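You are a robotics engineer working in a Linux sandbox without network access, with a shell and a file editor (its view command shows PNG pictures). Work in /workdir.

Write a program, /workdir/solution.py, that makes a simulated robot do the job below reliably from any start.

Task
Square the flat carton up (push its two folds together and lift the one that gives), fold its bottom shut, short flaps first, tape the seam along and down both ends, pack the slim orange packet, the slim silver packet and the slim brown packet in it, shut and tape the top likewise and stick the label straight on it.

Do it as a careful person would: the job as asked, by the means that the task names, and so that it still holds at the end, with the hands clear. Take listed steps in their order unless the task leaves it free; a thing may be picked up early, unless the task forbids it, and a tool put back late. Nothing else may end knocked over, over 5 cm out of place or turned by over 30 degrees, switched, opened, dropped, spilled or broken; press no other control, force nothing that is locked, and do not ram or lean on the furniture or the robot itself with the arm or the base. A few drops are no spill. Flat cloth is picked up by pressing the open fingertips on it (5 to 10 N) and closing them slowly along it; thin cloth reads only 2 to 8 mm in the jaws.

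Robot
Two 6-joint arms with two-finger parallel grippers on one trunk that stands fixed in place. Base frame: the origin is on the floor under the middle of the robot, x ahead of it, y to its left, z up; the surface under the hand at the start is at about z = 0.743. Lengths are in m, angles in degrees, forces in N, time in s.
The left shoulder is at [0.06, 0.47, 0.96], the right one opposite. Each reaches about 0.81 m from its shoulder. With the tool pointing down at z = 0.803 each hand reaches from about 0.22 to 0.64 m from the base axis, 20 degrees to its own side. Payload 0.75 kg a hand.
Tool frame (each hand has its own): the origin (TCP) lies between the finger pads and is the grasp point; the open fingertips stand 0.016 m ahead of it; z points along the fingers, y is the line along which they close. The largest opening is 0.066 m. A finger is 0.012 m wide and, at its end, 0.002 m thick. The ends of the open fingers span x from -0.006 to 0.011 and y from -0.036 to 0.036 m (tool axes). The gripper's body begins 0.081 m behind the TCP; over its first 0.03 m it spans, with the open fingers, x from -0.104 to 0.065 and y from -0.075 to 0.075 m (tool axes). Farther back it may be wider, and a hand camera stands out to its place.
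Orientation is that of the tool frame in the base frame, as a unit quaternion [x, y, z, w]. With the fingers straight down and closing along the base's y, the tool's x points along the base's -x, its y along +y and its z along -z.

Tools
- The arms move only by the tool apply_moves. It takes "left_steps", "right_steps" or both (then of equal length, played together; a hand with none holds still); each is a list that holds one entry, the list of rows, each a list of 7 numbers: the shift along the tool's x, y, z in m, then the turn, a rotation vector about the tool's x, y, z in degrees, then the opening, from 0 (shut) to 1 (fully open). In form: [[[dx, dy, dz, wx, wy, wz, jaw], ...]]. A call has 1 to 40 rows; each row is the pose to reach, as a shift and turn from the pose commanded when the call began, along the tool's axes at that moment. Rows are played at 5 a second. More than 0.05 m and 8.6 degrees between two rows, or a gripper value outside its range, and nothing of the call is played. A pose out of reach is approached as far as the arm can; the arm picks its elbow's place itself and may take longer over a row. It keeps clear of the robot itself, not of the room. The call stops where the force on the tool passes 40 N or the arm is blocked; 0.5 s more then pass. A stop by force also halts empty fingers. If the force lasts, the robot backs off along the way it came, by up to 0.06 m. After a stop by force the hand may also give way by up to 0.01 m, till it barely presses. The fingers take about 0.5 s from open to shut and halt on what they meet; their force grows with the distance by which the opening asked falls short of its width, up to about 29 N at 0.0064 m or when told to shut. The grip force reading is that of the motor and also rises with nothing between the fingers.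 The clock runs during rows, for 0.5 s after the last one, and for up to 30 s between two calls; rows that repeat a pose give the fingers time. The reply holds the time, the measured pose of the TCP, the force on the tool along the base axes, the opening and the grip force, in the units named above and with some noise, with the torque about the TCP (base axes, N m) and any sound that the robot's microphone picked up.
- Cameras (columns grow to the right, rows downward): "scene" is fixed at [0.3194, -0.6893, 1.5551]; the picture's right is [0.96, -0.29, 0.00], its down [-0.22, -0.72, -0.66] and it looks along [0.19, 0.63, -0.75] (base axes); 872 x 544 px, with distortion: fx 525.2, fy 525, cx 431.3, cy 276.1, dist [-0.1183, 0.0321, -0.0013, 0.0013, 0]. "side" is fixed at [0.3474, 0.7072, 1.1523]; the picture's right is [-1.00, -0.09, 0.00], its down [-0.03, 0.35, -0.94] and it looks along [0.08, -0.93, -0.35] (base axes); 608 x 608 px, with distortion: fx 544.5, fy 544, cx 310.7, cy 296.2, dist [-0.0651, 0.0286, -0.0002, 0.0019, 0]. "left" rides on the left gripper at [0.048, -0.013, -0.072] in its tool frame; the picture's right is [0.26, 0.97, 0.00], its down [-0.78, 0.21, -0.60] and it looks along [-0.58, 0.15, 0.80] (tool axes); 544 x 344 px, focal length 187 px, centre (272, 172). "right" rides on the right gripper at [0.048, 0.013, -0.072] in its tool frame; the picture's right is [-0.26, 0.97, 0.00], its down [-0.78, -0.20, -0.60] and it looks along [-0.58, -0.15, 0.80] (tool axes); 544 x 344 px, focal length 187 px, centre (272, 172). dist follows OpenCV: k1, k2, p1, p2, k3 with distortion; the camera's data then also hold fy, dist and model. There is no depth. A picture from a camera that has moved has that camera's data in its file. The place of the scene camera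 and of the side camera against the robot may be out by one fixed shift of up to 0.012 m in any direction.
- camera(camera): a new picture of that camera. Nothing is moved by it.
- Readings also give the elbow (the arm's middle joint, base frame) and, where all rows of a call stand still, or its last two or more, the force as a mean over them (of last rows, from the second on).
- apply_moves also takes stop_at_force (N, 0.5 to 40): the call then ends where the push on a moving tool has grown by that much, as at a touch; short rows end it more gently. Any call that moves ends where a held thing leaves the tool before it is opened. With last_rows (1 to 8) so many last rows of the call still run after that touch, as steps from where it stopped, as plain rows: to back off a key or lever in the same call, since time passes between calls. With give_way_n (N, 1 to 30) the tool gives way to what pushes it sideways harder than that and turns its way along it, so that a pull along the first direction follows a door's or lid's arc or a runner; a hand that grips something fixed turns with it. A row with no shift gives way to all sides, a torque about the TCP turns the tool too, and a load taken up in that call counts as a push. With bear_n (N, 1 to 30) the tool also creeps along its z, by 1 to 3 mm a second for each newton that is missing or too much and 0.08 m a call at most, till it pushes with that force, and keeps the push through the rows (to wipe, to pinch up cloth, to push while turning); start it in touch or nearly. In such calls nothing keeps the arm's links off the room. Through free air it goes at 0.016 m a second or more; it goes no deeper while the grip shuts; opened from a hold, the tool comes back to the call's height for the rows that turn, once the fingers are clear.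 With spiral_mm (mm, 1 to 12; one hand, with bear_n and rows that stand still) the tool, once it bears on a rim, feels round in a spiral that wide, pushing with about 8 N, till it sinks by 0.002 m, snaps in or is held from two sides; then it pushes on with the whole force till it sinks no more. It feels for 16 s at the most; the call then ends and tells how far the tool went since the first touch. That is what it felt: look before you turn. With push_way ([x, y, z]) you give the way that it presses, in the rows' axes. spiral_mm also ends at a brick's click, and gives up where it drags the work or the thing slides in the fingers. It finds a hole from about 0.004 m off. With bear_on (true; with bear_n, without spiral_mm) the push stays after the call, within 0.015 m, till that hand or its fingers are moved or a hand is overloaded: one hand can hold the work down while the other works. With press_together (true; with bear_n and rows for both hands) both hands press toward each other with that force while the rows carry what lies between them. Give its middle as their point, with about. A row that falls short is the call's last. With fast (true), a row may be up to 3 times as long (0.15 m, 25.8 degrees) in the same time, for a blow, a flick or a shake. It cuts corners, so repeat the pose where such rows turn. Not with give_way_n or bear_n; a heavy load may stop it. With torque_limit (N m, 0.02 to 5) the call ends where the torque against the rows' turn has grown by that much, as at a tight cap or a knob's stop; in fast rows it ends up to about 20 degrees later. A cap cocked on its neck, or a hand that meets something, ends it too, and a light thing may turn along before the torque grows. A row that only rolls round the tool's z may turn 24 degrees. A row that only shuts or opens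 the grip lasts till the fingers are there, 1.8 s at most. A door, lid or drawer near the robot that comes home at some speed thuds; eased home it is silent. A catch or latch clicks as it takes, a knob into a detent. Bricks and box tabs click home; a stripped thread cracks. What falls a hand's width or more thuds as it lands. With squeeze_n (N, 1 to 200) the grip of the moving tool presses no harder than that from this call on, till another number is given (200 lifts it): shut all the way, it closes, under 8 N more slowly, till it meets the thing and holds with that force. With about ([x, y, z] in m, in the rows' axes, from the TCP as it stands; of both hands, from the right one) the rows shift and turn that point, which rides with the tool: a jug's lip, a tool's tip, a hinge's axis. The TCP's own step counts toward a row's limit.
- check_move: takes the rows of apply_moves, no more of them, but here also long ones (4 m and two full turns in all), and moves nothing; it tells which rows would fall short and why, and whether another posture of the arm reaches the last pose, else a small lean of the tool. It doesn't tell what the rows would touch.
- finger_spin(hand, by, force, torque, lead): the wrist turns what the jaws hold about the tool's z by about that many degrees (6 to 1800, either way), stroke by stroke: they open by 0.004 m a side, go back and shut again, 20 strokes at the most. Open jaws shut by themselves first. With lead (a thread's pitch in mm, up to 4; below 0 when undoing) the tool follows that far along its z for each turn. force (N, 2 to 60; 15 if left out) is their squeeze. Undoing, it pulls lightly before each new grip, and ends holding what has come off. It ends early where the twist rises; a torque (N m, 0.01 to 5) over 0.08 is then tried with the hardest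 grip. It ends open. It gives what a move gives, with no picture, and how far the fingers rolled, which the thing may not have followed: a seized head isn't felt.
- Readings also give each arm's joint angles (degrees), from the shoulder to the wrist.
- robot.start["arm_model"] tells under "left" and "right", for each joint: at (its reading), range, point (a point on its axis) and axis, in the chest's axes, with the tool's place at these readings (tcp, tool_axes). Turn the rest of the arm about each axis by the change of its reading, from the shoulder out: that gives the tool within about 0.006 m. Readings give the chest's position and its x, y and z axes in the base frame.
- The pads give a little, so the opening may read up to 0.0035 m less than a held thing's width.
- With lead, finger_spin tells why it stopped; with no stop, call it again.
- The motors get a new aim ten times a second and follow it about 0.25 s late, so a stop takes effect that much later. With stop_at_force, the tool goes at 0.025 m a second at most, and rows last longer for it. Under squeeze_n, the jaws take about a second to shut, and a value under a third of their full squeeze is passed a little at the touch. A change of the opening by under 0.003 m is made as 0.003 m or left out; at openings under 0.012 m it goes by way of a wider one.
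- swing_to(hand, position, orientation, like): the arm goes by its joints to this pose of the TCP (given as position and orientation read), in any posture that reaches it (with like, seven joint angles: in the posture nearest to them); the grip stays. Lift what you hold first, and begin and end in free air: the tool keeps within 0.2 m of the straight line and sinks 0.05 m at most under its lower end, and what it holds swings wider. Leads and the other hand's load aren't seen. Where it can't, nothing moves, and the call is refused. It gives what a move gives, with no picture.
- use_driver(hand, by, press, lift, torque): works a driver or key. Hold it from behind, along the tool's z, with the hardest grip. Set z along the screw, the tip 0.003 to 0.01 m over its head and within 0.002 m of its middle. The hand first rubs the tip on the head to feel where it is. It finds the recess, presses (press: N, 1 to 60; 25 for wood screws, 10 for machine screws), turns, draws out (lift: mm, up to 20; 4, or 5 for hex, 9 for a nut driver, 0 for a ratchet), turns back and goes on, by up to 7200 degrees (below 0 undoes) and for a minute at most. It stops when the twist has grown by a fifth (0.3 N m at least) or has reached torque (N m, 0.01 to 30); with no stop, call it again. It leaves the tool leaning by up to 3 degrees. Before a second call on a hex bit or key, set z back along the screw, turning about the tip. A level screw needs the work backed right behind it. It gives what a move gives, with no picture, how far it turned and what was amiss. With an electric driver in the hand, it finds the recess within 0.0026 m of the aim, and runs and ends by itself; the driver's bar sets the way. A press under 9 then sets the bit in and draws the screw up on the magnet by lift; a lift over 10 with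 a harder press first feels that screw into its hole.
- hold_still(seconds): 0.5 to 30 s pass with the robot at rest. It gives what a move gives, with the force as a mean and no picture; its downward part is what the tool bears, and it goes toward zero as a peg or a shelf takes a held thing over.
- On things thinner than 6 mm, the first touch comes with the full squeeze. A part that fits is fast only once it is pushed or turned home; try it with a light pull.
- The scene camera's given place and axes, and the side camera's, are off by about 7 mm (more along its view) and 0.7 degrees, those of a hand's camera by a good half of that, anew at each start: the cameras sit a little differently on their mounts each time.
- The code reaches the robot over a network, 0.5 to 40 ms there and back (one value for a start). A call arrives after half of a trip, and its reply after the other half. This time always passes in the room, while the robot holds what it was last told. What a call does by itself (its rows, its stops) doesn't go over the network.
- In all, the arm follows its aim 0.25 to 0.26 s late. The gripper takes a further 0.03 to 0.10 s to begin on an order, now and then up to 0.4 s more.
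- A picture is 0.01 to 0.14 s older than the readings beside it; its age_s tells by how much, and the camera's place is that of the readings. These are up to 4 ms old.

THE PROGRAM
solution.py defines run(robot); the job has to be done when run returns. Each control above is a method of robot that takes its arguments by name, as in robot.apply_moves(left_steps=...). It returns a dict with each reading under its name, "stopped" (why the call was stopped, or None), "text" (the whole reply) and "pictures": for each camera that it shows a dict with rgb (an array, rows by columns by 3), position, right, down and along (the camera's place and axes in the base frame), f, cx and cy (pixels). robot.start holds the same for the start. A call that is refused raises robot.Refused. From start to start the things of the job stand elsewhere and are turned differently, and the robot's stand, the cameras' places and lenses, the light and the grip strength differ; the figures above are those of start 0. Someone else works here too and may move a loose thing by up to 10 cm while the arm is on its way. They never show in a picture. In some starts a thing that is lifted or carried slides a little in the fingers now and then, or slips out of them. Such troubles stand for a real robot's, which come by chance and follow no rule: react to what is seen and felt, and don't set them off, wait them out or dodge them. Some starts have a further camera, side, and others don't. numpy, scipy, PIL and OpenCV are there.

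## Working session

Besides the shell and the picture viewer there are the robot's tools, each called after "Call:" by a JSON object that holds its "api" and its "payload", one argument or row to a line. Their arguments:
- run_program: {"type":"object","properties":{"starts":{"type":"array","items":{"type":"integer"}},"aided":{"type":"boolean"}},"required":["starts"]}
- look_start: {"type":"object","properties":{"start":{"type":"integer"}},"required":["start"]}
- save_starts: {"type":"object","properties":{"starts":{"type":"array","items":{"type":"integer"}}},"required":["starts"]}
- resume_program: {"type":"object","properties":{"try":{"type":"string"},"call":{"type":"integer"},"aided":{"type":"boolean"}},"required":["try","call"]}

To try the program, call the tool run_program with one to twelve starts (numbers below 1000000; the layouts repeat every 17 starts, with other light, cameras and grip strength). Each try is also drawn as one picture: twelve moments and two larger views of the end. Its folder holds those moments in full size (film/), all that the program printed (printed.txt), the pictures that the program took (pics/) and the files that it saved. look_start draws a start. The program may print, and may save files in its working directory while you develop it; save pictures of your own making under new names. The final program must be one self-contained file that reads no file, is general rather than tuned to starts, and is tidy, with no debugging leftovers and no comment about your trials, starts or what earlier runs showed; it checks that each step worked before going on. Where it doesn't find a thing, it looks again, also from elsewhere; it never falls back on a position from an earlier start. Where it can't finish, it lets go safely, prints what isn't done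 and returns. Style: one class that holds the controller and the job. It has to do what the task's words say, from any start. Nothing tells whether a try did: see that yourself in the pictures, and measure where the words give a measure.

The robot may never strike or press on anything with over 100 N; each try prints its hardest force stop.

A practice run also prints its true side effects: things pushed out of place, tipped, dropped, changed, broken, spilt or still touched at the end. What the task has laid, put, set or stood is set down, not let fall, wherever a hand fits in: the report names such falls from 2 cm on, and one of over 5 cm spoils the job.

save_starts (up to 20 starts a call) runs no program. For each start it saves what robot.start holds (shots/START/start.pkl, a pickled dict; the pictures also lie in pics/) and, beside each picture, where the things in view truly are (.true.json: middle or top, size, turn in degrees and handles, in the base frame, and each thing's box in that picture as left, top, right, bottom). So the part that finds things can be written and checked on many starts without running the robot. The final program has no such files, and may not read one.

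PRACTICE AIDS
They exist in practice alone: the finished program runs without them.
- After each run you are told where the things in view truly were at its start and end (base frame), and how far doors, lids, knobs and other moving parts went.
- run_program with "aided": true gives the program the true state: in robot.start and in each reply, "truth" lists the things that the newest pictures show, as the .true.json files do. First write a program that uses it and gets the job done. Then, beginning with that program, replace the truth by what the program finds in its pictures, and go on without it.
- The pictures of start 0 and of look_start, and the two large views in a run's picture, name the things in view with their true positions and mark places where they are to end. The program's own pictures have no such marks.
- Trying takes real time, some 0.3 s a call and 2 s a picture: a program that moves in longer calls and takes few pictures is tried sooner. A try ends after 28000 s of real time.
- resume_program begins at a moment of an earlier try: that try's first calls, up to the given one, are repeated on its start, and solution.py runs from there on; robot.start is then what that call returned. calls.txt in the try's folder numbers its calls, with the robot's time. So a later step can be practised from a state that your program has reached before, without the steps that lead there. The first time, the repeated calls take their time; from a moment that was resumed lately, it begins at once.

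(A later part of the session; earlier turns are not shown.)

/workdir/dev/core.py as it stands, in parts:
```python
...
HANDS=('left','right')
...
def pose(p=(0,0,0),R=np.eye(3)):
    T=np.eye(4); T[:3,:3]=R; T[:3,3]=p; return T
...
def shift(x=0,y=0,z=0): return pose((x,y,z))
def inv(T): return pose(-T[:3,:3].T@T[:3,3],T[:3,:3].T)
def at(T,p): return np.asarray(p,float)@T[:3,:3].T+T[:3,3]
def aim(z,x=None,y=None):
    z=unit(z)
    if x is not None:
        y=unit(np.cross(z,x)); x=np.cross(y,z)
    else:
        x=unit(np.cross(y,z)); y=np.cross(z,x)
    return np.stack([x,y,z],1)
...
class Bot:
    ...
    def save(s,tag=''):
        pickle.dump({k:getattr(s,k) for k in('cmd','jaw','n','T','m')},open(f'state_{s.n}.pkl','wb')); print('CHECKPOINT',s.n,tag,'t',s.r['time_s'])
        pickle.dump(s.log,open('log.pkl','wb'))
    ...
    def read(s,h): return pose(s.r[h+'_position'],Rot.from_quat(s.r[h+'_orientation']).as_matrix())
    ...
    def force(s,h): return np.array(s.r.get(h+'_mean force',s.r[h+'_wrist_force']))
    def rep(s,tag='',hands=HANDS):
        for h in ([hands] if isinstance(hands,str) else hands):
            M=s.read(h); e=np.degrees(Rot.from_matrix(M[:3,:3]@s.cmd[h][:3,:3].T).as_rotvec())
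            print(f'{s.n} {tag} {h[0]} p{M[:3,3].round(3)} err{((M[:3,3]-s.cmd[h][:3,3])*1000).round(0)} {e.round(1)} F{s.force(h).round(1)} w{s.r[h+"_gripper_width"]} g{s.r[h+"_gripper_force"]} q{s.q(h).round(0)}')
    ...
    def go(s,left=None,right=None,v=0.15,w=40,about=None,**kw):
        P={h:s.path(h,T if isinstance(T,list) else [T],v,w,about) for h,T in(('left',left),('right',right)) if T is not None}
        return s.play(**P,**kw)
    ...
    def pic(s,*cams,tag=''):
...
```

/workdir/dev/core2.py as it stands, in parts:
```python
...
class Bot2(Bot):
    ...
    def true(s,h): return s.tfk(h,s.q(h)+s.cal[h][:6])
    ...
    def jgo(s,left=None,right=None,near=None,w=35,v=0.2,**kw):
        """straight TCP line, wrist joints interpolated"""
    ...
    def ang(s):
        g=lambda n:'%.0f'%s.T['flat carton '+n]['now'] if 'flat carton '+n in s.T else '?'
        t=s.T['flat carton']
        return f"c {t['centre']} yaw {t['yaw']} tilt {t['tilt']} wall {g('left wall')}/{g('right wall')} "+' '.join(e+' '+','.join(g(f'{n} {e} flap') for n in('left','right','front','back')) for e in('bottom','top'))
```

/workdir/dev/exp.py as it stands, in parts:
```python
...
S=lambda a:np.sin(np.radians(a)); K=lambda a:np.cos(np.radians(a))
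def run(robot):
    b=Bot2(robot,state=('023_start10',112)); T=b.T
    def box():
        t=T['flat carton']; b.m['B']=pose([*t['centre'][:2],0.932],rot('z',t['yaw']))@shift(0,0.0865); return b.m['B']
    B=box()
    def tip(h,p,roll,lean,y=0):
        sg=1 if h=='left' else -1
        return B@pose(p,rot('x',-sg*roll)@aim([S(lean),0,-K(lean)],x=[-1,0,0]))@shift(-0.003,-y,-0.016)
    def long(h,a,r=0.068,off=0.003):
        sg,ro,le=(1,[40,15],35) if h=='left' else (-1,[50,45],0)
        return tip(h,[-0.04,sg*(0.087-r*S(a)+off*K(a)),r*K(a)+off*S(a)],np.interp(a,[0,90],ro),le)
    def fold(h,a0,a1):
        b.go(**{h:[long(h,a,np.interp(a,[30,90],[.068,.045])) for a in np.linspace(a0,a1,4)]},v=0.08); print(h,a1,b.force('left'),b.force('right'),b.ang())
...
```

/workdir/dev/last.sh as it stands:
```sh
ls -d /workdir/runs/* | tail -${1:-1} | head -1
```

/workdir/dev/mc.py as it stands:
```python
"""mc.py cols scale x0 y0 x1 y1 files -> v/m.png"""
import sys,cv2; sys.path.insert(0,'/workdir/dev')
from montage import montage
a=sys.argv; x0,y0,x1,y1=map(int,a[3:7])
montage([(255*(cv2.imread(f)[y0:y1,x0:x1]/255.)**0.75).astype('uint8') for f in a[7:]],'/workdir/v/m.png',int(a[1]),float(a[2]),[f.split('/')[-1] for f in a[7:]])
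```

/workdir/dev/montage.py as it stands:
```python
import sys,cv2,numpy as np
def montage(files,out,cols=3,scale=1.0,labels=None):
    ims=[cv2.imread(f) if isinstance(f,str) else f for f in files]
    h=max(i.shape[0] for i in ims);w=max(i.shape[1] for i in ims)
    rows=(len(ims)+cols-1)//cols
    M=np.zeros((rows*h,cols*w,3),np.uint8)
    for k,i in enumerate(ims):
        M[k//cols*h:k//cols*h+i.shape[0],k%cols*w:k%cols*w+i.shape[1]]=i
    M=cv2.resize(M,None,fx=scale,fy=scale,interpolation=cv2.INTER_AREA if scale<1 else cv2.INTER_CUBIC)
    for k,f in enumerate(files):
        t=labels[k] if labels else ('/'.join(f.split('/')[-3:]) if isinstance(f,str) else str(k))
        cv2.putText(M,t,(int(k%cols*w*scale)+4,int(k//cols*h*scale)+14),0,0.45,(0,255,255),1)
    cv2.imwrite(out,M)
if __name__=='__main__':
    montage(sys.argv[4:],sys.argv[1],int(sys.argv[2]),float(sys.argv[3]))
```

Call:
{"api": "resume_program", "payload": {
  "try": "runs/023_start10",
  "call": 112,
  "aided": true
}}

```text
start 10: the program ran to its end; ended at 238 s after 21 calls; force stops 1, the hardest at 50 N; side effects: parcel back bottom is still touched; picture: runs/024_start10/film.png
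truly, at the start (base frame, m): flat carton middle [0.413, 0.0, 0.746], turned -82.0 degrees; slim orange packet middle [0.299, 0.311, 0.756], turned 91.0 degrees; flat carton inside top [0.369, -0.006, 0.833], turned -82.0 degrees; slim silver packet middle [0.405, 0.243, 0.756], turned -92.0 degrees; slim brown packet middle [0.491, 0.248, 0.756], turned -85.0 degrees; label middle [0.588, 0.278, 0.82], turned -69.0 degrees; flat carton left bottom flap middle [0.319, 0.022, 0.753], turned to 0.0 degrees (shut 90.0, open 0.0); flat carton front bottom flap middle [0.32, -0.013, 0.746], turned to 0.0 degrees (shut 90.0, open 0.0); flat carton left wall middle [0.408, 0.035, 0.753], turned to 2.0 degrees (shut 90.0, open 0.0); flat carton back bottom flap middle [0.344, -0.181, 0.756], turned to 0.0 degrees (shut 90.0, open 0.0); flat carton back wall middle [0.437, -0.168, 0.756], turned to 178.0 degrees (shut 90.0, open 0.0); flat carton left top flap middle [0.497, 0.047, 0.753], turned to 0.0 degrees (shut 90.0, open 0.0); flat carton front top flap middle [0.506, 0.013, 0.746], turned to 0.0 degrees (shut 90.0, open 0.0); flat carton right bottom flap middle [0.352, -0.215, 0.749], turned to -0.0 degrees (shut 90.0, open 0.0); flat carton right wall middle [0.441, -0.203, 0.749], turned to 2.0 degrees (shut 90.0, open 0.0); flat carton back top flap middle [0.529, -0.155, 0.756], turned to 0.0 degrees (shut 90.0, open 0.0)
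truly, at the end (base frame, m): flat carton middle [0.496, -0.521, 0.881], turned 26.0 degrees; slim orange packet middle [0.299, 0.311, 0.756], turned 91.0 degrees; flat carton inside top [0.457, -0.442, 0.924], turned 26.0 degrees; slim silver packet middle [0.405, 0.243, 0.756], turned -92.0 degrees; slim brown packet middle [0.491, 0.248, 0.756], turned -85.0 degrees; label middle [0.588, 0.278, 0.82], turned -69.0 degrees; flat carton back bottom flap middle [0.421, -0.355, 0.972], turned to -8.7 degrees (shut 90.0, open 0.0); flat carton right bottom flap middle [0.53, -0.405, 0.926], turned to 91.4 degrees (shut 90.0, open 0.0); flat carton back wall middle [0.425, -0.362, 0.879], turned to 92.3 degrees (shut 90.0, open 0.0); flat carton front bottom flap middle [0.481, -0.492, 0.962], turned to 45.5 degrees (shut 90.0, open 0.0); flat carton left bottom flap middle [0.39, -0.477, 0.926], turned to 91.0 degrees (shut 90.0, open 0.0); flat carton right wall middle [0.569, -0.388, 0.88], turned to 87.7 degrees (shut 90.0, open 0.0); flat carton left wall middle [0.351, -0.495, 0.88], turned to 87.7 degrees (shut 90.0, open 0.0); flat carton back top flap middle [0.42, -0.353, 0.786], turned to -15.6 degrees (shut 90.0, open 0.0); flat carton right top flap middle [0.569, -0.389, 0.79], turned to 1.3 degrees (shut 90.0, open 0.0); flat carton front top flap middle [0.496, -0.522, 0.787], turned to -0.0 degrees (shut 90.0, open 0.0)
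truly, parts that move: flat carton left bottom flap turns from 90 (shut) to 0 (open) degrees: 0 at the start, 0 to 91.3 on the way, 91 at the end; flat carton front bottom flap turns from 90 (shut) to 0 (open) degrees: 0 at the start, -0.1 to 88.1 on the way, 45.5 at the end; flat carton left wall turns from 90 (shut) to 0 (open) degrees: 2 at the start, 2 to 88.4 on the way, 87.7 at the end; flat carton back bottom flap turns from 90 (shut) to 0 (open) degrees: 0 at the start, -10.5 to 30.8 on the way, -8.7 at the end; flat carton back wall turns from 90 (shut) to 0 (open) degrees: 178 at the start, 91.6 to 178 on the way, 92.3 at the end; flat carton left top flap turns from 90 (shut) to 0 (open) degrees: 0 at the start, 0 to 0 on the way, 0 at the end; flat carton front top flap turns from 90 (shut) to 0 (open) degrees: 0 at the start, 0 to 9 on the way, -0 at the end; flat carton right bottom flap turns from 90 (shut) to 0 (open) degrees: -0 at the start, -0 to 91.8 on the way, 91.4 at the end
                            ^^^^^^^^^^^^^^^^^^^^^^^^^^^^^
RuntimeError: stopped
```

```bash
cd /workdir; cat $(sh dev/last.sh)/out.txt | cut -c1-200; ls $(sh dev/last.sh)/*.png
```

```text
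114  l p 0.429,0.038,1.013 e -0,-1,1 r -0.3,-0.1,-0.2 F 1,-0,1 w 0.0 q 44,15,94,40,27,4
114  r p 0.346,-0.162,0.931 e -0,1,-3 r -0.4,0.4,0.4 F -2,-2,0 w 0.0 q 34,0,131,86,26,-7
left 30 [-1.   8.6  1.3] [-3.5 -5.1  0.6] c [0.388, -0.167, 0.881] yaw -27.0 tilt 90 wall 88/88 bottom 91,92,-0,14 top 0,0,2,1
left 60 [1.8 9.4 5.8] [-5.2 -6.2  0.8] c [0.388, -0.168, 0.881] yaw -27.0 tilt 90 wall 88/88 bottom 91,92,-0,26 top 0,0,2,1
left 90 [ 3.  11.7  9.7] [-5.8 -5.8  1.6] c [0.388, -0.168, 0.881] yaw -27.0 tilt 90 wall 88/88 bottom 91,92,-0,31 top 0,0,2,0
118  l p 0.437,0.013,0.948 e 33,28,-0 r 0.9,-1.0,3.1 F 5,8,10 w 0.0 q 50,24,90,10,21,29
118  r p 0.347,-0.163,0.931 e 1,-0,-4 r -0.5,0.4,0.2 F -7,-9,1 w 0.0 q 34,0,131,86,26,-7
c [0.388, -0.168, 0.881] yaw -27.0 tilt 90 wall 88/88 bottom 91,92,-0,14 top 0,0,2,0
right 30 [2.1 6.  8.7] [-5.4 -8.   0.1] c [0.372, -0.182, 0.883] yaw -26.0 tilt 90 wall 88/88 bottom 91,92,42,14 top 0,0,1,-4
right 60 [2.1 3.9 9.3] [-3.  -5.5  3.5] c [0.373, -0.182, 0.881] yaw -26.0 tilt 90 wall 88/88 bottom 91,92,66,14 top 0,0,1,-3
right 90 [2.2 0.6 5.3] [2.3 0.2 5.8] c [0.37, -0.187, 0.881] yaw -26.0 tilt 90 wall 88/88 bottom 91,92,84,14 top 0,0,5,-4
right 96 [1.7 0.3 6.3] [1.6 0.5 5.3] c [0.37, -0.187, 0.881] yaw -26.0 tilt 90 wall 88/88 bottom 91,92,88,14 top 0,0,5,-4
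125  l p 0.394,-0.039,0.942 e 5,9,-14 r 1.5,1.1,0.5 F -2,9,7 w 65.6 q 62,32,73,-19,42,51
125  r p 0.372,-0.121,0.943 e 2,1,2 r 0.1,-0.5,-0.0 F 1,-2,3 w 0.0 q 39,6,118,56,23,28
c [0.357, -0.251, 0.881] yaw -19.0 tilt 90 wall 88/88 bottom 91,92,77,16 top 0,0,5,-4
126  l p 0.392,-0.047,0.949 e 5,4,-1 r -0.6,0.7,0.5 F -3,8,15 w 65.3 q 65,36,64,-28,53,53
126  r p 0.372,-0.121,0.942 e 2,1,0 r -0.1,-0.4,0.0 F 0,-1,4 w 0.0 q 39,6,118,56,23,28
c [0.355, -0.257, 0.88] yaw -19.0 tilt 90 wall 88/88 bottom 91,92,74,27 top 0,0,8,-8
c [0.37, -0.313, 0.881] yaw -8.0 tilt 90 wall 88/88 bottom 91,92,42,13 top 0,0,1,-1
CHECKPOINT 130  t 234.0
   >> 132 stopped in row 3 (right hand): the force on the tool passed its limit at 50 N (the readings are from after the stop); the commanded pose is now the measured one
most recent call last):
  File "/workdir/dev/core2.py", line 93, in jgo
    return Bot.play(s,**P,**kw)
           ~~~~~~~~^^^^^^^^^^^^
  File "/workdir/dev/core.py", line 96, in play
    if r['stopped'] and 'stop_at_force' not in kw: s.pic('scene'); raise RuntimeError('stopped')
                                                                   ^^^^^^^^^^^^^^^^^^^^^^^^^^^^^
RuntimeError: stopped

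/workdir/runs/024_start10/film.png
/workdir/runs/024_start10/p124_scene_.png
/workdir/runs/024_start10/p128_scene_.png
/workdir/runs/024_start10/p129_side_.png
/workdir/runs/024_start10/p130_left_.png
/workdir/runs/024_start10/p133_scene_.png
```

```bash
cd /workdir/dev
python - <<'EOF'
s=open('exp.py').read()
s=s.replace("'023_start10',112","'022_start10',106")
a=s.index("    def fold"); e=s.index("    G=pose")
s=s[:a]+'''    def fold(a0,a1,f=4):
        b.push={h:B[:3,:3]@np.array([0,-sg*K(a1),-S(a1)])*f for h,sg in(('left',1),('right',-1))}
        b.go(**{h:[long(h,a,np.interp(a,[45,90],[.068,.055])) for a in np.linspace(a0,a1,4)] for h in HANDS},v=0.08); print(a1,b.force('left'),b.force('right'),b.ang())
    b.jgo(**{h:long(h,0,r=0.12,off=0.05) for h in HANDS},jaw=0,squeeze_n=200); b.go(**{h:long(h,0,off=0.02) for h in HANDS}); b.rep()
    for a in(0,15,30,45,60,75): fold(a,a+15)
    b.rep(); b.pic('scene'); b.save()
    if min(T['flat carton %s bottom flap'%k]['now'] for k in('front','back'))<70 and robot.__class__.__name__!='Fake': return
    B=box()
    b.go(left=tip('left',[-0.04,0.04,0.003],12,35,0.0),v=0.04); b.rep(); print(b.ang())
    b.go(left=tip('left',[-0.04,0.035,0.003],12,35,0.033),jaw=1,v=0.06); b.rep(); print(b.ang())
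    b.push['left']=-Z*10
    b.go(left=tip('left',[-0.04,0.035,0.003],0,35,0.033),w=15); b.rep(); print(b.ang())
    b.push['right']=Z*0
    b.go(right=shift(0,-0.1,0.05)@b.goal['right']); print(b.ang()); b.pic('scene','side','left'); box(); b.save()
'''+s[e:]
open('exp.py','w').write(s)
EOF
python dry.py
```

```text
dry ok 34
```

Call:
{"api": "resume_program", "payload": {
  "try": "runs/022_start10",
  "call": 106,
  "aided": true
}}

```text
start 10: the program ran to its end; ended at 181 s after 7 calls; force stops 0; side effects: parcel back bottom is still touched; parcel front bottom is still touched; picture: runs/025_start10/film.png
truly, at the start (base frame, m): flat carton middle [0.413, 0.0, 0.746], turned -82.0 degrees; slim orange packet middle [0.299, 0.311, 0.756], turned 91.0 degrees; flat carton inside top [0.369, -0.006, 0.833], turned -82.0 degrees; slim silver packet middle [0.405, 0.243, 0.756], turned -92.0 degrees; slim brown packet middle [0.491, 0.248, 0.756], turned -85.0 degrees; label middle [0.588, 0.278, 0.82], turned -69.0 degrees; flat carton left bottom flap middle [0.319, 0.022, 0.753], turned to 0.0 degrees (shut 90.0, open 0.0); flat carton front bottom flap middle [0.32, -0.013, 0.746], turned to 0.0 degrees (shut 90.0, open 0.0); flat carton left wall middle [0.408, 0.035, 0.753], turned to 2.0 degrees (shut 90.0, open 0.0); flat carton back bottom flap middle [0.344, -0.181, 0.756], turned to 0.0 degrees (shut 90.0, open 0.0); flat carton back wall middle [0.437, -0.168, 0.756], turned to 178.0 degrees (shut 90.0, open 0.0); flat carton left top flap middle [0.497, 0.047, 0.753], turned to 0.0 degrees (shut 90.0, open 0.0); flat carton front top flap middle [0.506, 0.013, 0.746], turned to 0.0 degrees (shut 90.0, open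 0.0); flat carton right bottom flap middle [0.352, -0.215, 0.749], turned to -0.0 degrees (shut 90.0, open 0.0); flat carton right wall middle [0.441, -0.203, 0.749], turned to 2.0 degrees (shut 90.0, open 0.0); flat carton back top flap middle [0.529, -0.155, 0.756], turned to 0.0 degrees (shut 90.0, open 0.0)
truly, at the end (base frame, m): flat carton middle [0.41, -0.138, 0.881], turned -30.0 degrees; slim orange packet middle [0.299, 0.311, 0.756], turned 91.0 degrees; flat carton inside top [0.454, -0.063, 0.926], turned -30.0 degrees; slim silver packet middle [0.405, 0.243, 0.756], turned -92.0 degrees; slim brown packet middle [0.491, 0.248, 0.756], turned -85.0 degrees; label middle [0.588, 0.278, 0.82], turned -69.0 degrees; flat carton back bottom flap middle [0.492, -0.001, 0.973], turned to 18.7 degrees (shut 90.0, open 0.0); flat carton front bottom flap middle [0.415, -0.13, 0.974], turned to 12.9 degrees (shut 90.0, open 0.0); flat carton left bottom flap middle [0.386, -0.023, 0.934], turned to 82.1 degrees (shut 90.0, open 0.0); flat carton back wall middle [0.499, 0.011, 0.881], turned to 90.3 degrees (shut 90.0, open 0.0); flat carton right bottom flap middle [0.523, -0.103, 0.933], turned to 83.0 degrees (shut 90.0, open 0.0); flat carton left wall middle [0.35, -0.001, 0.881], turned to 89.7 degrees (shut 90.0, open 0.0); flat carton front top flap middle [0.41, -0.139, 0.787], turned to -1.4 degrees (shut 90.0, open 0.0); flat carton right wall middle [0.56, -0.125, 0.881], turned to 89.7 degrees (shut 90.0, open 0.0); flat carton back top flap middle [0.498, 0.01, 0.787], turned to 2.5 degrees (shut 90.0, open 0.0); flat carton left top flap middle [0.35, -0.001, 0.791], turned to 0.0 degrees (shut 90.0, open 0.0)
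truly, parts that move: flat carton left bottom flap turns from 90 (shut) to 0 (open) degrees: 0 at the start, 0 to 82.9 on the way, 82.1 at the end; flat carton front bottom flap turns from 90 (shut) to 0 (open) degrees: 0 at the start, -0.2 to 21.2 on the way, 12.9 at the end; flat carton left wall turns from 90 (shut) to 0 (open) degrees: 2 at the start, 2 to 89.9 on the way, 89.7 at the end; flat carton back bottom flap turns from 90 (shut) to 0 (open) degrees: 0 at the start, 0 to 21.3 on the way, 18.7 at the end; flat carton back wall turns from 90 (shut) to 0 (open) degrees: 178 at the start, 90.1 to 178 on the way, 90.3 at the end; flat carton left top flap turns from 90 (shut) to 0 (open) degrees: 0 at the start, 0 to 0 on the way, 0 at the end; flat carton front top flap turns from 90 (shut) to 0 (open) degrees: 0 at the start, -1.7 to 1.8 on the way, -1.4 at the end; flat carton right bottom flap turns from 90 (shut) to 0 (open) degrees: -0 at the start, -0 to 83 on the way, 83 at the end
                            ^^^^^^^^^^^^^^^^^^^^^^^^^^^^^
RuntimeError: stopped
```

```bash
cd /workdir; cat $(sh dev/last.sh)/out.txt | cut -c1-200; ls $(sh dev/last.sh)/*.png
```

```text
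108  l p 0.431,0.038,1.011 e -1,-0,-0 r -0.1,-0.3,-0.3 F 1,-1,1 w 0.0 q 44,16,93,40,27,4
108  r p 0.341,-0.178,1.008 e 0,1,-2 r -0.3,0.3,0.3 F 1,-0,2 w 0.0 q 32,-11,126,57,34,24
15 [-1.5  8.3  0.5] [-4.7 -7.3  0.2] c [0.391, -0.167, 0.881] yaw -26.0 tilt 90 wall 89/89 bottom 82,82,13,12 top 0,0,1,0
30 [ 0.3 12.3  2.8] [ -6.3 -13.6   3.4] c [0.396, -0.16, 0.881] yaw -26.0 tilt 90 wall 90/90 bottom 82,82,20,19 top 0,0,-0,6
45 [ 2.4 20.2  8.3] [-11.7 -19.2   5.7] c [0.403, -0.151, 0.881] yaw -30.0 tilt 90 wall 90/90 bottom 83,83,21,21 top 0,0,-2,7
   >> 112 stopped in row 4 (left hand): the arm was blocked; the commanded pose is now the measured one
Traceback (most recent call last):
  File "/workdir/dev/core2.py", line 45, in play
    ok=Bot.play(s,**P,**kw)
  File "/workdir/dev/core.py", line 96, in play
    if r['stopped'] and 'stop_at_force' not in kw: s.pic('scene'); raise RuntimeError('stopped')
                                                                   ^^^^^^^^^^^^^^^^^^^^^^^^^^^^^
RuntimeError: stopped

/workdir/runs/025_start10/film.png
/workdir/runs/025_start10/p113_scene_.png
```

```bash
cd /workdir/dev; sed -i "s/'022_start10',106/'023_start10',112/" exp.py; python dry.py
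```

```text
dry ok 34
```

Call:
{"api": "resume_program", "payload": {
  "try": "runs/023_start10",
  "call": 112,
  "aided": true
}}

```text
start 10: the program ran to its end; ended at 244 s after 25 calls; force stops 0; side effects: parcel back bottom is still touched; parcel front bottom is still touched; parcel gun is still touched; picture: runs/026_start10/film.png
truly, at the start (base frame, m): flat carton middle [0.413, 0.0, 0.746], turned -82.0 degrees; slim orange packet middle [0.299, 0.311, 0.756], turned 91.0 degrees; flat carton inside top [0.369, -0.006, 0.833], turned -82.0 degrees; slim silver packet middle [0.405, 0.243, 0.756], turned -92.0 degrees; slim brown packet middle [0.491, 0.248, 0.756], turned -85.0 degrees; label middle [0.588, 0.278, 0.82], turned -69.0 degrees; flat carton left bottom flap middle [0.319, 0.022, 0.753], turned to 0.0 degrees (shut 90.0, open 0.0); flat carton front bottom flap middle [0.32, -0.013, 0.746], turned to 0.0 degrees (shut 90.0, open 0.0); flat carton left wall middle [0.408, 0.035, 0.753], turned to 2.0 degrees (shut 90.0, open 0.0); flat carton back bottom flap middle [0.344, -0.181, 0.756], turned to 0.0 degrees (shut 90.0, open 0.0); flat carton back wall middle [0.437, -0.168, 0.756], turned to 178.0 degrees (shut 90.0, open 0.0); flat carton left top flap middle [0.497, 0.047, 0.753], turned to 0.0 degrees (shut 90.0, open 0.0); flat carton front top flap middle [0.506, 0.013, 0.746], turned to 0.0 degrees (shut 90.0, open 0.0); flat carton right bottom flap middle [0.352, -0.215, 0.749], turned to -0.0 degrees (shut 90.0, open 0.0); flat carton right wall middle [0.441, -0.203, 0.749], turned to 2.0 degrees (shut 90.0, open 0.0); flat carton back top flap middle [0.529, -0.155, 0.756], turned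 to 0.0 degrees (shut 90.0, open 0.0)
truly, at the end (base frame, m): flat carton middle [0.386, -0.168, 0.881], turned -25.0 degrees; slim orange packet middle [0.299, 0.311, 0.756], turned 91.0 degrees; flat carton inside top [0.424, -0.09, 0.926], turned -25.0 degrees; slim silver packet middle [0.405, 0.243, 0.756], turned -92.0 degrees; slim brown packet middle [0.491, 0.248, 0.756], turned -85.0 degrees; label middle [0.588, 0.278, 0.82], turned -69.0 degrees; flat carton left bottom flap middle [0.353, -0.056, 0.927], turned to 91.7 degrees (shut 90.0, open 0.0); flat carton back bottom flap middle [0.444, -0.051, 0.931], turned to 90.4 degrees (shut 90.0, open 0.0); flat carton front bottom flap middle [0.405, -0.129, 0.931], turned to 90.4 degrees (shut 90.0, open 0.0); red tape gun middle [0.596, -0.175, 1.022], turned -76.0 degrees; flat carton left wall middle [0.314, -0.037, 0.881], turned to 89.4 degrees (shut 90.0, open 0.0); flat carton back wall middle [0.462, -0.012, 0.881], turned to 90.6 degrees (shut 90.0, open 0.0); flat carton right bottom flap middle [0.496, -0.123, 0.927], turned to 91.6 degrees (shut 90.0, open 0.0); flat carton left top flap middle [0.314, -0.037, 0.791], turned to 0.0 degrees (shut 90.0, open 0.0); flat carton right wall middle [0.534, -0.142, 0.881], turned to 89.4 degrees (shut 90.0, open 0.0); flat carton back top flap middle [0.462, -0.012, 0.787], turned to 0.5 degrees (shut 90.0, open 0.0)
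truly, parts that move: flat carton left bottom flap turns from 90 (shut) to 0 (open) degrees: 0 at the start, 0 to 91.7 on the way, 91.7 at the end; flat carton front bottom flap turns from 90 (shut) to 0 (open) degrees: 0 at the start, -0.1 to 90.4 on the way, 90.4 at the end; flat carton left wall turns from 90 (shut) to 0 (open) degrees: 2 at the start, 2 to 89.5 on the way, 89.4 at the end; flat carton back bottom flap turns from 90 (shut) to 0 (open) degrees: 0 at the start, 0 to 90.4 on the way, 90.4 at the end; flat carton back wall turns from 90 (shut) to 0 (open) degrees: 178 at the start, 90.5 to 178 on the way, 90.6 at the end; flat carton left top flap turns from 90 (shut) to 0 (open) degrees: 0 at the start, 0 to 0 on the way, 0 at the end; flat carton front top flap turns from 90 (shut) to 0 (open) degrees: 0 at the start, -0.2 to 3 on the way, 2 at the end; flat carton right bottom flap turns from 90 (shut) to 0 (open) degrees: -0 at the start, -0 to 91.6 on the way, 91.6 at the end
```

```bash
cd /workdir; cat $(sh dev/last.sh)/out.txt | cut -c1-200; ls $(sh dev/last.sh)/*.png
```

```text
114  l p 0.429,0.038,1.012 e -0,-1,1 r -0.2,-0.3,-0.5 F 1,-0,1 w 0.0 q 44,15,94,40,28,4
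114  r p 0.339,-0.179,1.009 e 0,-0,-2 r -0.2,0.1,0.4 F 1,-0,2 w 0.0 q 32,-12,127,57,34,24
15 [-1.4  8.3  0.2] [-4.5 -7.4  0.3] c [0.387, -0.166, 0.881] yaw -25.0 tilt 90 wall 88/88 bottom 91,92,14,12 top 0,0,1,1
30 [-0.1  9.1  1.9] [-3.8 -8.4  1.7] c [0.388, -0.166, 0.881] yaw -25.0 tilt 90 wall 88/88 bottom 91,92,29,22 top 0,0,0,1
45 [1.4 8.5 2.3] [-4.5 -7.2  1.7] c [0.387, -0.167, 0.881] yaw -25.0 tilt 90 wall 88/88 bottom 91,92,46,36 top 0,0,1,0
60 [1.4 4.4 4.7] [-3.4 -4.1  5.3] c [0.387, -0.167, 0.881] yaw -25.0 tilt 90 wall 88/88 bottom 91,92,60,54 top 0,0,1,0
75 [0.7 2.5 5.6] [1.  0.8 8. ] c [0.386, -0.168, 0.881] yaw -25.0 tilt 90 wall 89/89 bottom 91,92,75,73 top 0,0,2,-0
90 [0.4 0.6 5.8] [2.3 2.3 5.9] c [0.386, -0.169, 0.881] yaw -25.0 tilt 90 wall 90/90 bottom 91,92,90,90 top 0,0,3,-0
120  l p 0.396,-0.035,0.951 e 1,-1,1 r -0.4,-0.1,-0.6 F 0,1,6 w 0.0 q 60,29,78,-16,36,49
120  r p 0.373,-0.109,0.945 e 2,1,-1 r 0.1,-0.3,-0.2 F 2,2,6 w 0.0 q 40,7,116,54,25,29
CHECKPOINT 121  t 224.1
122  l p 0.395,-0.036,0.952 e -3,-4,2 r -0.7,-0.3,-0.6 F -0,0,5 w 0.0 q 61,30,76,-19,38,51
122  r p 0.372,-0.109,0.945 e 2,1,-2 r 0.0,-0.1,-0.2 F 3,2,6 w 0.0 q 40,7,116,54,25,29
c [0.386, -0.169, 0.881] yaw -25.0 tilt 90 wall 90/90 bottom 91,92,90,90 top 0,0,3,-0
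123  l p 0.390,-0.059,0.958 e 8,7,2 r 0.2,-0.4,-0.0 F -1,9,7 w 66.0 q 63,34,68,-20,44,52
123  r p 0.372,-0.109,0.945 e 2,1,-1 r 0.1,-0.1,-0.2 F -0,-2,10 w 0.0 q 40,7,116,55,25,29
c [0.388, -0.165, 0.881] yaw -25.0 tilt 90 wall 90/90 bottom 91,92,90,90 top 0,0,-0,3
124  l p 0.387,-0.064,0.951 e 6,5,1 r 0.5,-0.1,-0.3 F -1,7,15 w 65.6 q 66,40,58,-28,57,52
124  r p 0.372,-0.109,0.945 e 2,1,-1 r 0.1,-0.1,-0.2 F 0,-3,8 w 0.0 q 40,7,116,55,25,29
c [0.388, -0.165, 0.881] yaw -25.0 tilt 90 wall 90/90 bottom 92,92,90,90 top 0,0,-0,3
c [0.387, -0.168, 0.881] yaw -25.0 tilt 90 wall 90/90 bottom 92,92,90,90 top 0,0,2,1
CHECKPOINT 128  t 229.0
130  r p 0.442,-0.425,0.766 e 1,-0,-2 r -0.3,0.1,0.6 F 0,-0,2 w 46.6 q 5,26,117,3,32,9
132  r p 0.439,-0.426,1.011 e -2,-1,-7 r -0.3,1.5,0.1 F 0,0,-5 w 21.8 q 5,3,96,4,77,8
134  r p 0.581,-0.155,1.083 e -3,3,-6 r -0.6,0.7,0.6 F 1,1,-3 w 21.8 q 20,28,59,40,60,128
{'name': 'red tape gun', 'centre': [0.596, -0.175, 1.022], 'size': [0.307, 0.125, 0.058], 'yaw': -76.0, 'tilt': 85, 'foot_top_z': [0.863, 1.181], 'handles': [[0.578, -0.158, 1.114]]} [ 0.5986 -0.171  
c [0.386, -0.168, 0.881] yaw -25.0 tilt 90 wall 89/89 bottom 92,92,90,90 top 0,0,2,0
CHECKPOINT 137  t 244.1
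/workdir/runs/026_start10/film.png
/workdir/runs/026_start10/p121_scene_.png
/workdir/runs/026_start10/p126_scene_.png
/workdir/runs/026_start10/p127_side_.png
/workdir/runs/026_start10/p128_left_.png
/workdir/runs/026_start10/p135_scene_.png
/workdir/runs/026_start10/p136_side_.png
/workdir/runs/026_start10/p137_left_.png
```

```bash
cd /workdir; python dev/montage.py v/m.png 2 0.9 runs/026_start10/p135_scene_.png runs/026_start10/p136_side_.png runs/026_start10/p137_left_.png
```

```text
(no output)
```

View /workdir/v/m.png

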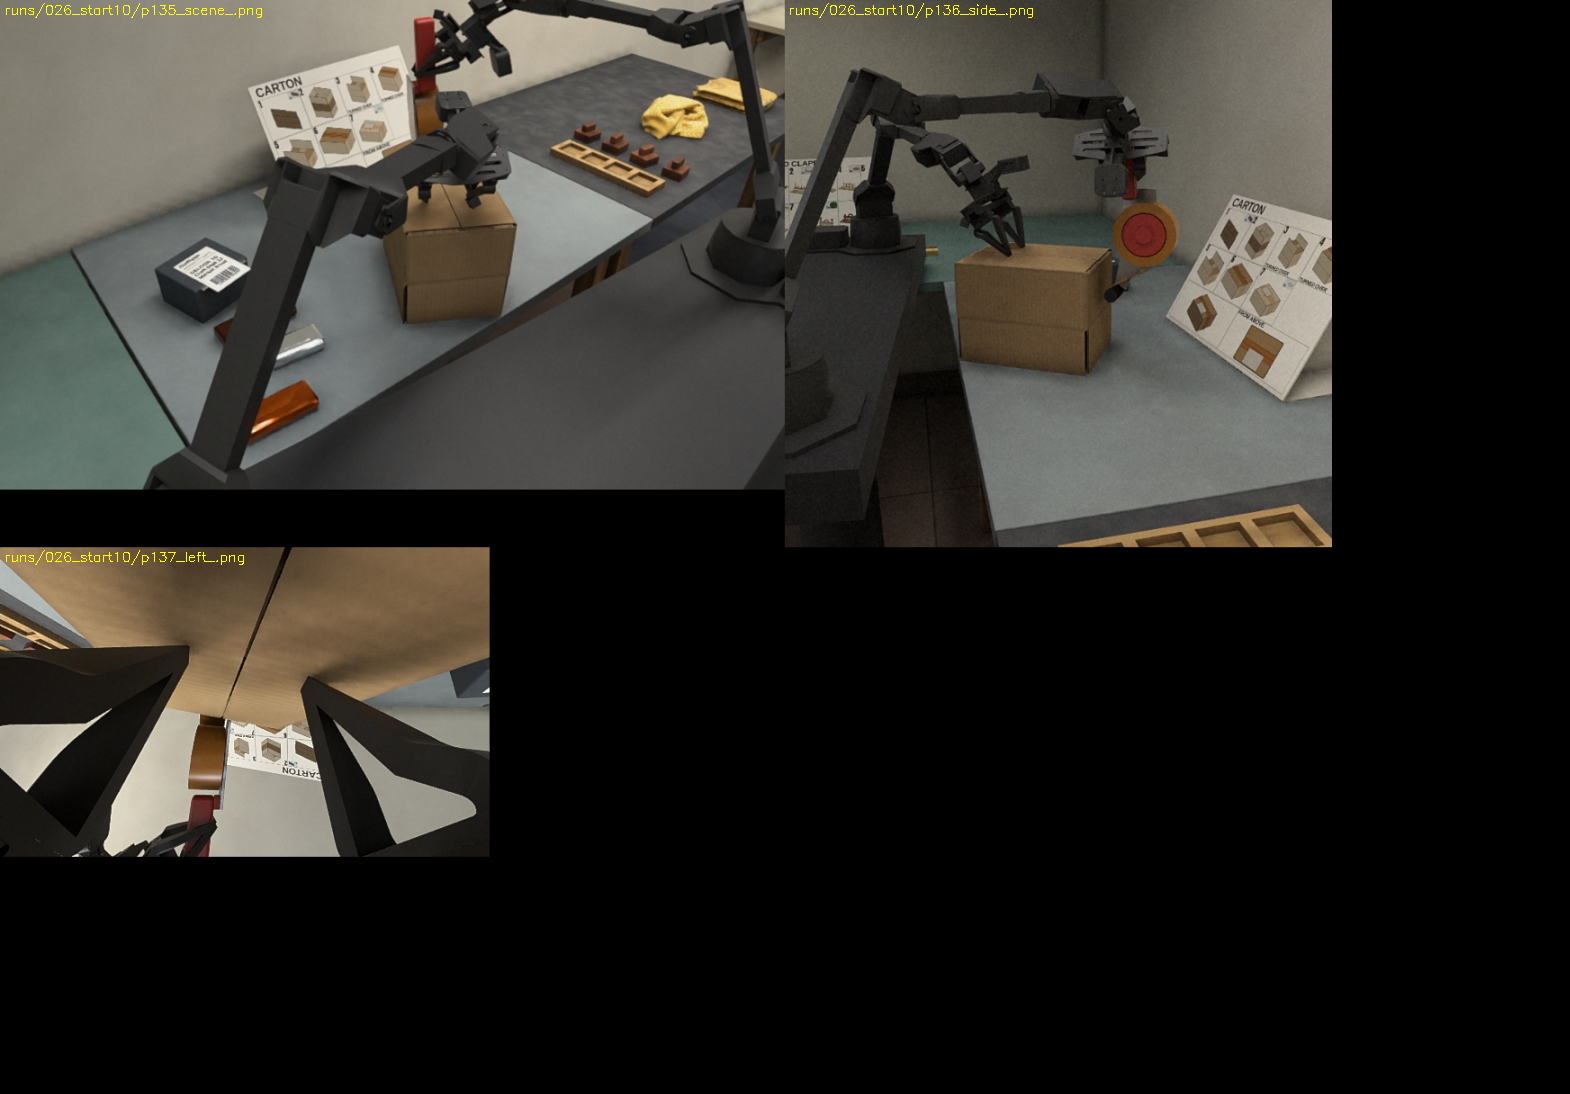

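```bash
cd /workdir/dev; cat > exp.py <<'EOF'
from core2 import *
S=lambda a:np.sin(np.radians(a)); K=lambda a:np.cos(np.radians(a))
def run(robot):
    b=Bot2(robot,state=('026_start10',137)); T=b.T; B=b.m['B']; hold=b.m['hold']
    def gun(x,z,pitch): return B@pose([x,0,z],aim([0,-1,0],x=[K(pitch),0,-S(pitch)]))@shift(-0.1415,0.0505,-0.029)@hold
    def rep(t=''):
        p=at(inv(B)@b.true('right')@inv(hold),[0.1415,-0.0505,0.029])*1000
        print(b.n,t,p.round(),(B[:3,:3].T@b.force('right')).round(1),T['red tape gun']['tilt'],b.ang())
    def go(x,z,f,pitch=85):
        b.push['right']=Z*3+B[:3,:3]@np.array(f,float); b.go(right=[gun(x,z,pitch)]*3,v=0.05); rep((x,z))
    go(0.145,-0.045,[0,0,0]); go(0.135,-0.045,[0,0,0]); go(0.135,-0.045,[-4,0,0]); b.pic('side'); b.save()
    go(0.135,-0.03,[-4,0,2]); go(0.135,-0.015,[-4,0,2]); go(0.135,0,[-4,0,2]); b.pic('side')
    go(0.13,0.012,[-4,0,0]); go(0.12,0.014,[-2,0,-4]); go(0.1,0.014,[-2,0,-5]); b.pic('side','left');  go(0.07,0.014,[-2,0,-5]); go(0.04,0.014,[-2,0,-5]); b.pic('side','left'); b.save()
EOF
python dry.py
```

```text
dry ok 15
```

Call:
{"api": "resume_program", "payload": {
  "try": "runs/026_start10",
  "call": 137,
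  "aided": true
}}

```text
start 10: the program ran to its end; ended at 260 s after 17 calls; force stops 0; side effects: parcel back bottom is still touched; parcel front bottom is still touched; parcel gun is still touched; picture: runs/027_start10/film.png
truly, at the start (base frame, m): flat carton middle [0.413, 0.0, 0.746], turned -82.0 degrees; slim orange packet middle [0.299, 0.311, 0.756], turned 91.0 degrees; flat carton inside top [0.369, -0.006, 0.833], turned -82.0 degrees; slim silver packet middle [0.405, 0.243, 0.756], turned -92.0 degrees; slim brown packet middle [0.491, 0.248, 0.756], turned -85.0 degrees; label middle [0.588, 0.278, 0.82], turned -69.0 degrees; flat carton left bottom flap middle [0.319, 0.022, 0.753], turned to 0.0 degrees (shut 90.0, open 0.0); flat carton front bottom flap middle [0.32, -0.013, 0.746], turned to 0.0 degrees (shut 90.0, open 0.0); flat carton left wall middle [0.408, 0.035, 0.753], turned to 2.0 degrees (shut 90.0, open 0.0); flat carton back bottom flap middle [0.344, -0.181, 0.756], turned to 0.0 degrees (shut 90.0, open 0.0); flat carton back wall middle [0.437, -0.168, 0.756], turned to 178.0 degrees (shut 90.0, open 0.0); flat carton left top flap middle [0.497, 0.047, 0.753], turned to 0.0 degrees (shut 90.0, open 0.0); flat carton front top flap middle [0.506, 0.013, 0.746], turned to 0.0 degrees (shut 90.0, open 0.0); flat carton right bottom flap middle [0.352, -0.215, 0.749], turned to -0.0 degrees (shut 90.0, open 0.0); flat carton right wall middle [0.441, -0.203, 0.749], turned to 2.0 degrees (shut 90.0, open 0.0); flat carton back top flap middle [0.529, -0.155, 0.756], turned to 0.0 degrees (shut 90.0, open 0.0)
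truly, at the end (base frame, m): flat carton middle [0.386, -0.168, 0.881], turned -25.0 degrees; slim orange packet middle [0.299, 0.311, 0.756], turned 91.0 degrees; flat carton inside top [0.423, -0.09, 0.926], turned -25.0 degrees; slim silver packet middle [0.405, 0.243, 0.756], turned -92.0 degrees; slim brown packet middle [0.491, 0.248, 0.756], turned -85.0 degrees; label middle [0.588, 0.278, 0.82], turned -69.0 degrees; flat carton left bottom flap middle [0.353, -0.057, 0.926], turned to 91.9 degrees (shut 90.0, open 0.0); flat carton back bottom flap middle [0.444, -0.051, 0.931], turned to 90.4 degrees (shut 90.0, open 0.0); flat carton front bottom flap middle [0.405, -0.129, 0.931], turned to 90.4 degrees (shut 90.0, open 0.0); red tape gun middle [0.477, -0.128, 1.087], turned -107.0 degrees; flat carton left wall middle [0.314, -0.038, 0.881], turned to 89.4 degrees (shut 90.0, open 0.0); flat carton back wall middle [0.462, -0.012, 0.881], turned to 90.6 degrees (shut 90.0, open 0.0); flat carton right bottom flap middle [0.495, -0.124, 0.927], turned to 91.7 degrees (shut 90.0, open 0.0); flat carton left top flap middle [0.314, -0.038, 0.791], turned to 0.0 degrees (shut 90.0, open 0.0); flat carton right wall middle [0.534, -0.142, 0.881], turned to 89.4 degrees (shut 90.0, open 0.0); flat carton back top flap middle [0.462, -0.012, 0.787], turned to 0.2 degrees (shut 90.0, open 0.0)
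truly, parts that move: flat carton left bottom flap turns from 90 (shut) to 0 (open) degrees: 0 at the start, 0 to 91.9 on the way, 91.9 at the end; flat carton front bottom flap turns from 90 (shut) to 0 (open) degrees: 0 at the start, -0.1 to 90.4 on the way, 90.4 at the end; flat carton left wall turns from 90 (shut) to 0 (open) degrees: 2 at the start, 2 to 89.5 on the way, 89.4 at the end; flat carton back bottom flap turns from 90 (shut) to 0 (open) degrees: 0 at the start, 0 to 90.4 on the way, 90.4 at the end; flat carton back wall turns from 90 (shut) to 0 (open) degrees: 178 at the start, 90.5 to 178 on the way, 90.6 at the end; flat carton left top flap turns from 90 (shut) to 0 (open) degrees: 0 at the start, 0 to 0 on the way, 0 at the end; flat carton front top flap turns from 90 (shut) to 0 (open) degrees: 0 at the start, -0.2 to 3 on the way, 2 at the end; flat carton right bottom flap turns from 90 (shut) to 0 (open) degrees: -0 at the start, -0 to 91.7 on the way, 91.7 at the end
```

```bash
cd /workdir; cat $(sh dev/last.sh)/out.txt | cut -c1-200; ls $(sh dev/last.sh)/*.png; python dev/mc.py 4 1.6 230 130 470 400 $(sh dev/last.sh)/p*side*.png
```

```text
138 (0.145, -0.045) [144.  -1. -50.] [ 4.3  4.1 -3. ] 86 c [0.386, -0.168, 0.881] yaw -25.0 tilt 90 wall 89/89 bottom 92,92,90,90 top 0,0,2,0
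139 (0.135, -0.045) [141.  -4. -49.] [ 6.   4.5 -2.9] 86 c [0.386, -0.168, 0.881] yaw -25.0 tilt 90 wall 89/89 bottom 92,92,90,90 top 0,0,2,0
140 (0.135, -0.045) [138.  -1. -49.] [ 6.8  3.9 -3. ] 86 c [0.386, -0.168, 0.881] yaw -25.0 tilt 90 wall 89/89 bottom 92,92,90,90 top 0,0,2,0
CHECKPOINT 141  t 247.9
142 (0.135, -0.03) [137.   1. -32.] [ 1.9 -1.8 -6.2] 86 c [0.386, -0.168, 0.881] yaw -25.0 tilt 90 wall 89/89 bottom 92,92,90,90 top 0,0,2,0
143 (0.135, -0.015) [138.  -0. -11.] [-0.6 -4.5 -6.6] 86 c [0.386, -0.168, 0.881] yaw -25.0 tilt 90 wall 89/89 bottom 92,92,90,90 top 0,0,2,0
144 (0.135, 0) [135.   1.   6.] [-1.6 -4.4 -6. ] 87 c [0.386, -0.168, 0.881] yaw -25.0 tilt 90 wall 89/89 bottom 92,92,90,90 top 0,0,2,0
146 (0.13, 0.012) [125.   2.  15.] [ 0.4 -1.5 -5. ] 86 c [0.386, -0.168, 0.881] yaw -25.0 tilt 90 wall 89/89 bottom 92,92,90,90 top 0,0,2,0
   >> 147 heard: rip
147 (0.12, 0.014) [128.  -2.  11.] [7.3 4.5 2.6] 86 c [0.386, -0.168, 0.881] yaw -25.0 tilt 90 wall 89/89 bottom 92,92,90,90 top 0,0,2,0
148 (0.1, 0.014) [121.  -8.  12.] [8.6 3.4 3.7] 87 c [0.386, -0.168, 0.881] yaw -25.0 tilt 90 wall 89/89 bottom 92,92,90,90 top 0,0,2,0
151 (0.07, 0.014) [92. -6. 11.] [8.4 4.  2.9] 85 c [0.386, -0.168, 0.881] yaw -25.0 tilt 90 wall 89/89 bottom 92,92,90,90 top 0,0,2,0
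   >> 152 heard: snap
152 (0.04, 0.014) [29.  3. 12.] [2.5 3.5 3. ] 76 c [0.386, -0.168, 0.881] yaw -25.0 tilt 90 wall 89/89 bottom 92,92,90,90 top 0,0,2,0
CHECKPOINT 154  t 259.6
/workdir/runs/027_start10/film.png
/workdir/runs/027_start10/p141_side_.png
/workdir/runs/027_start10/p145_side_.png
/workdir/runs/027_start10/p149_side_.png
/workdir/runs/027_start10/p150_left_.png
/workdir/runs/027_start10/p153_side_.png
/workdir/runs/027_start10/p154_left_.png
```

View /workdir/v/m.png

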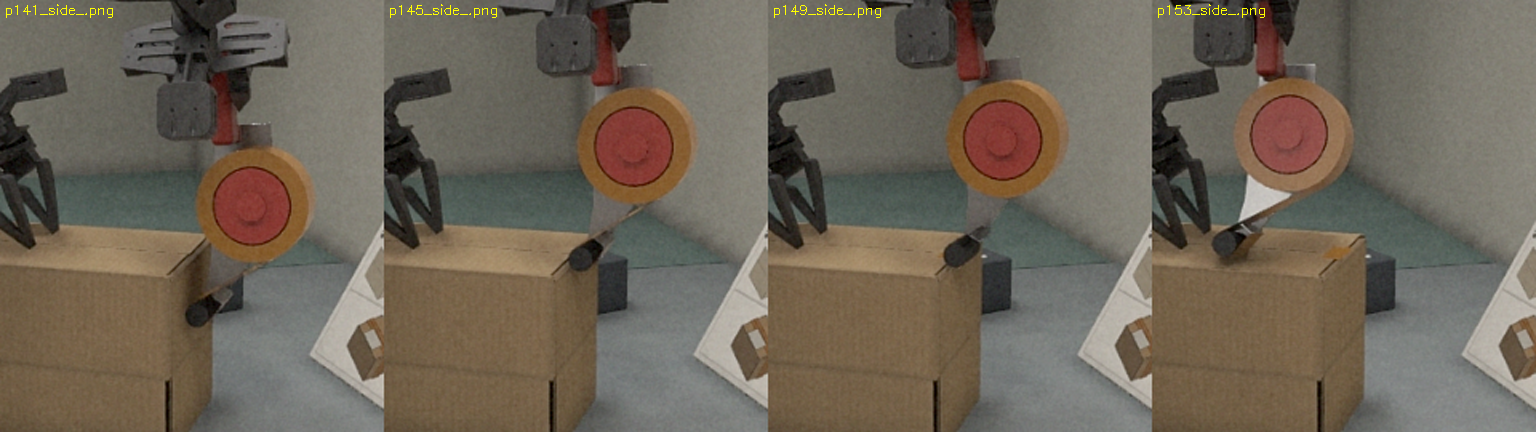

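```bash
cd /workdir; python dev/mc.py 2 3.5 150 130 350 344 runs/027_start10/p*left*.png; cp v/m.png v/m1.png; python dev/mc.py 4 4.5 310 250 400 350 runs/027_start10/p*side*.png; ls runs/01[2-5]*/p*.png; grep -i -n "heard" -r runs/0*/out.txt | head
```

```text
runs/012_start10/p005_side_.png
runs/012_start10/p006_right_.png
runs/013_start10/p005_side_.png
runs/013_start10/p009_scene_.png
runs/013_start10/p010_side_.png
runs/013_start10/p018_scene_.png
runs/013_start10/p019_left_.png
runs/013_start10/p021_scene_.png
runs/013_start10/p023_scene_.png
runs/013_start10/p025_scene_.png
runs/013_start10/p027_scene_.png
runs/013_start10/p028_side_.png
runs/013_start10/p029_left_.png
runs/014_start10/p006_side_.png
runs/014_start10/p010_scene_.png
runs/014_start10/p011_side_.png
runs/014_start10/p019_scene_.png
runs/014_start10/p020_left_.png
runs/014_start10/p022_scene_.png
runs/014_start10/p024_scene_.png
runs/014_start10/p026_scene_.png
runs/014_start10/p028_scene_.png
runs/014_start10/p029_side_.png
runs/014_start10/p030_left_.png
runs/015_start10/p016_scene_.png
runs/015_start10/p021_scene_.png
runs/015_start10/p022_left_.png
runs/015_start10/p024_scene_.png
runs/015_start10/p026_scene_.png
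runs/015_start10/p028_scene_.png
runs/015_start10/p032_scene_.png
runs/015_start10/p033_side_.png
runs/015_start10/p034_left_.png
runs/027_start10/out.txt:9:   >> 147 heard: rip
runs/027_start10/out.txt:13:   >> 152 heard: snap
```

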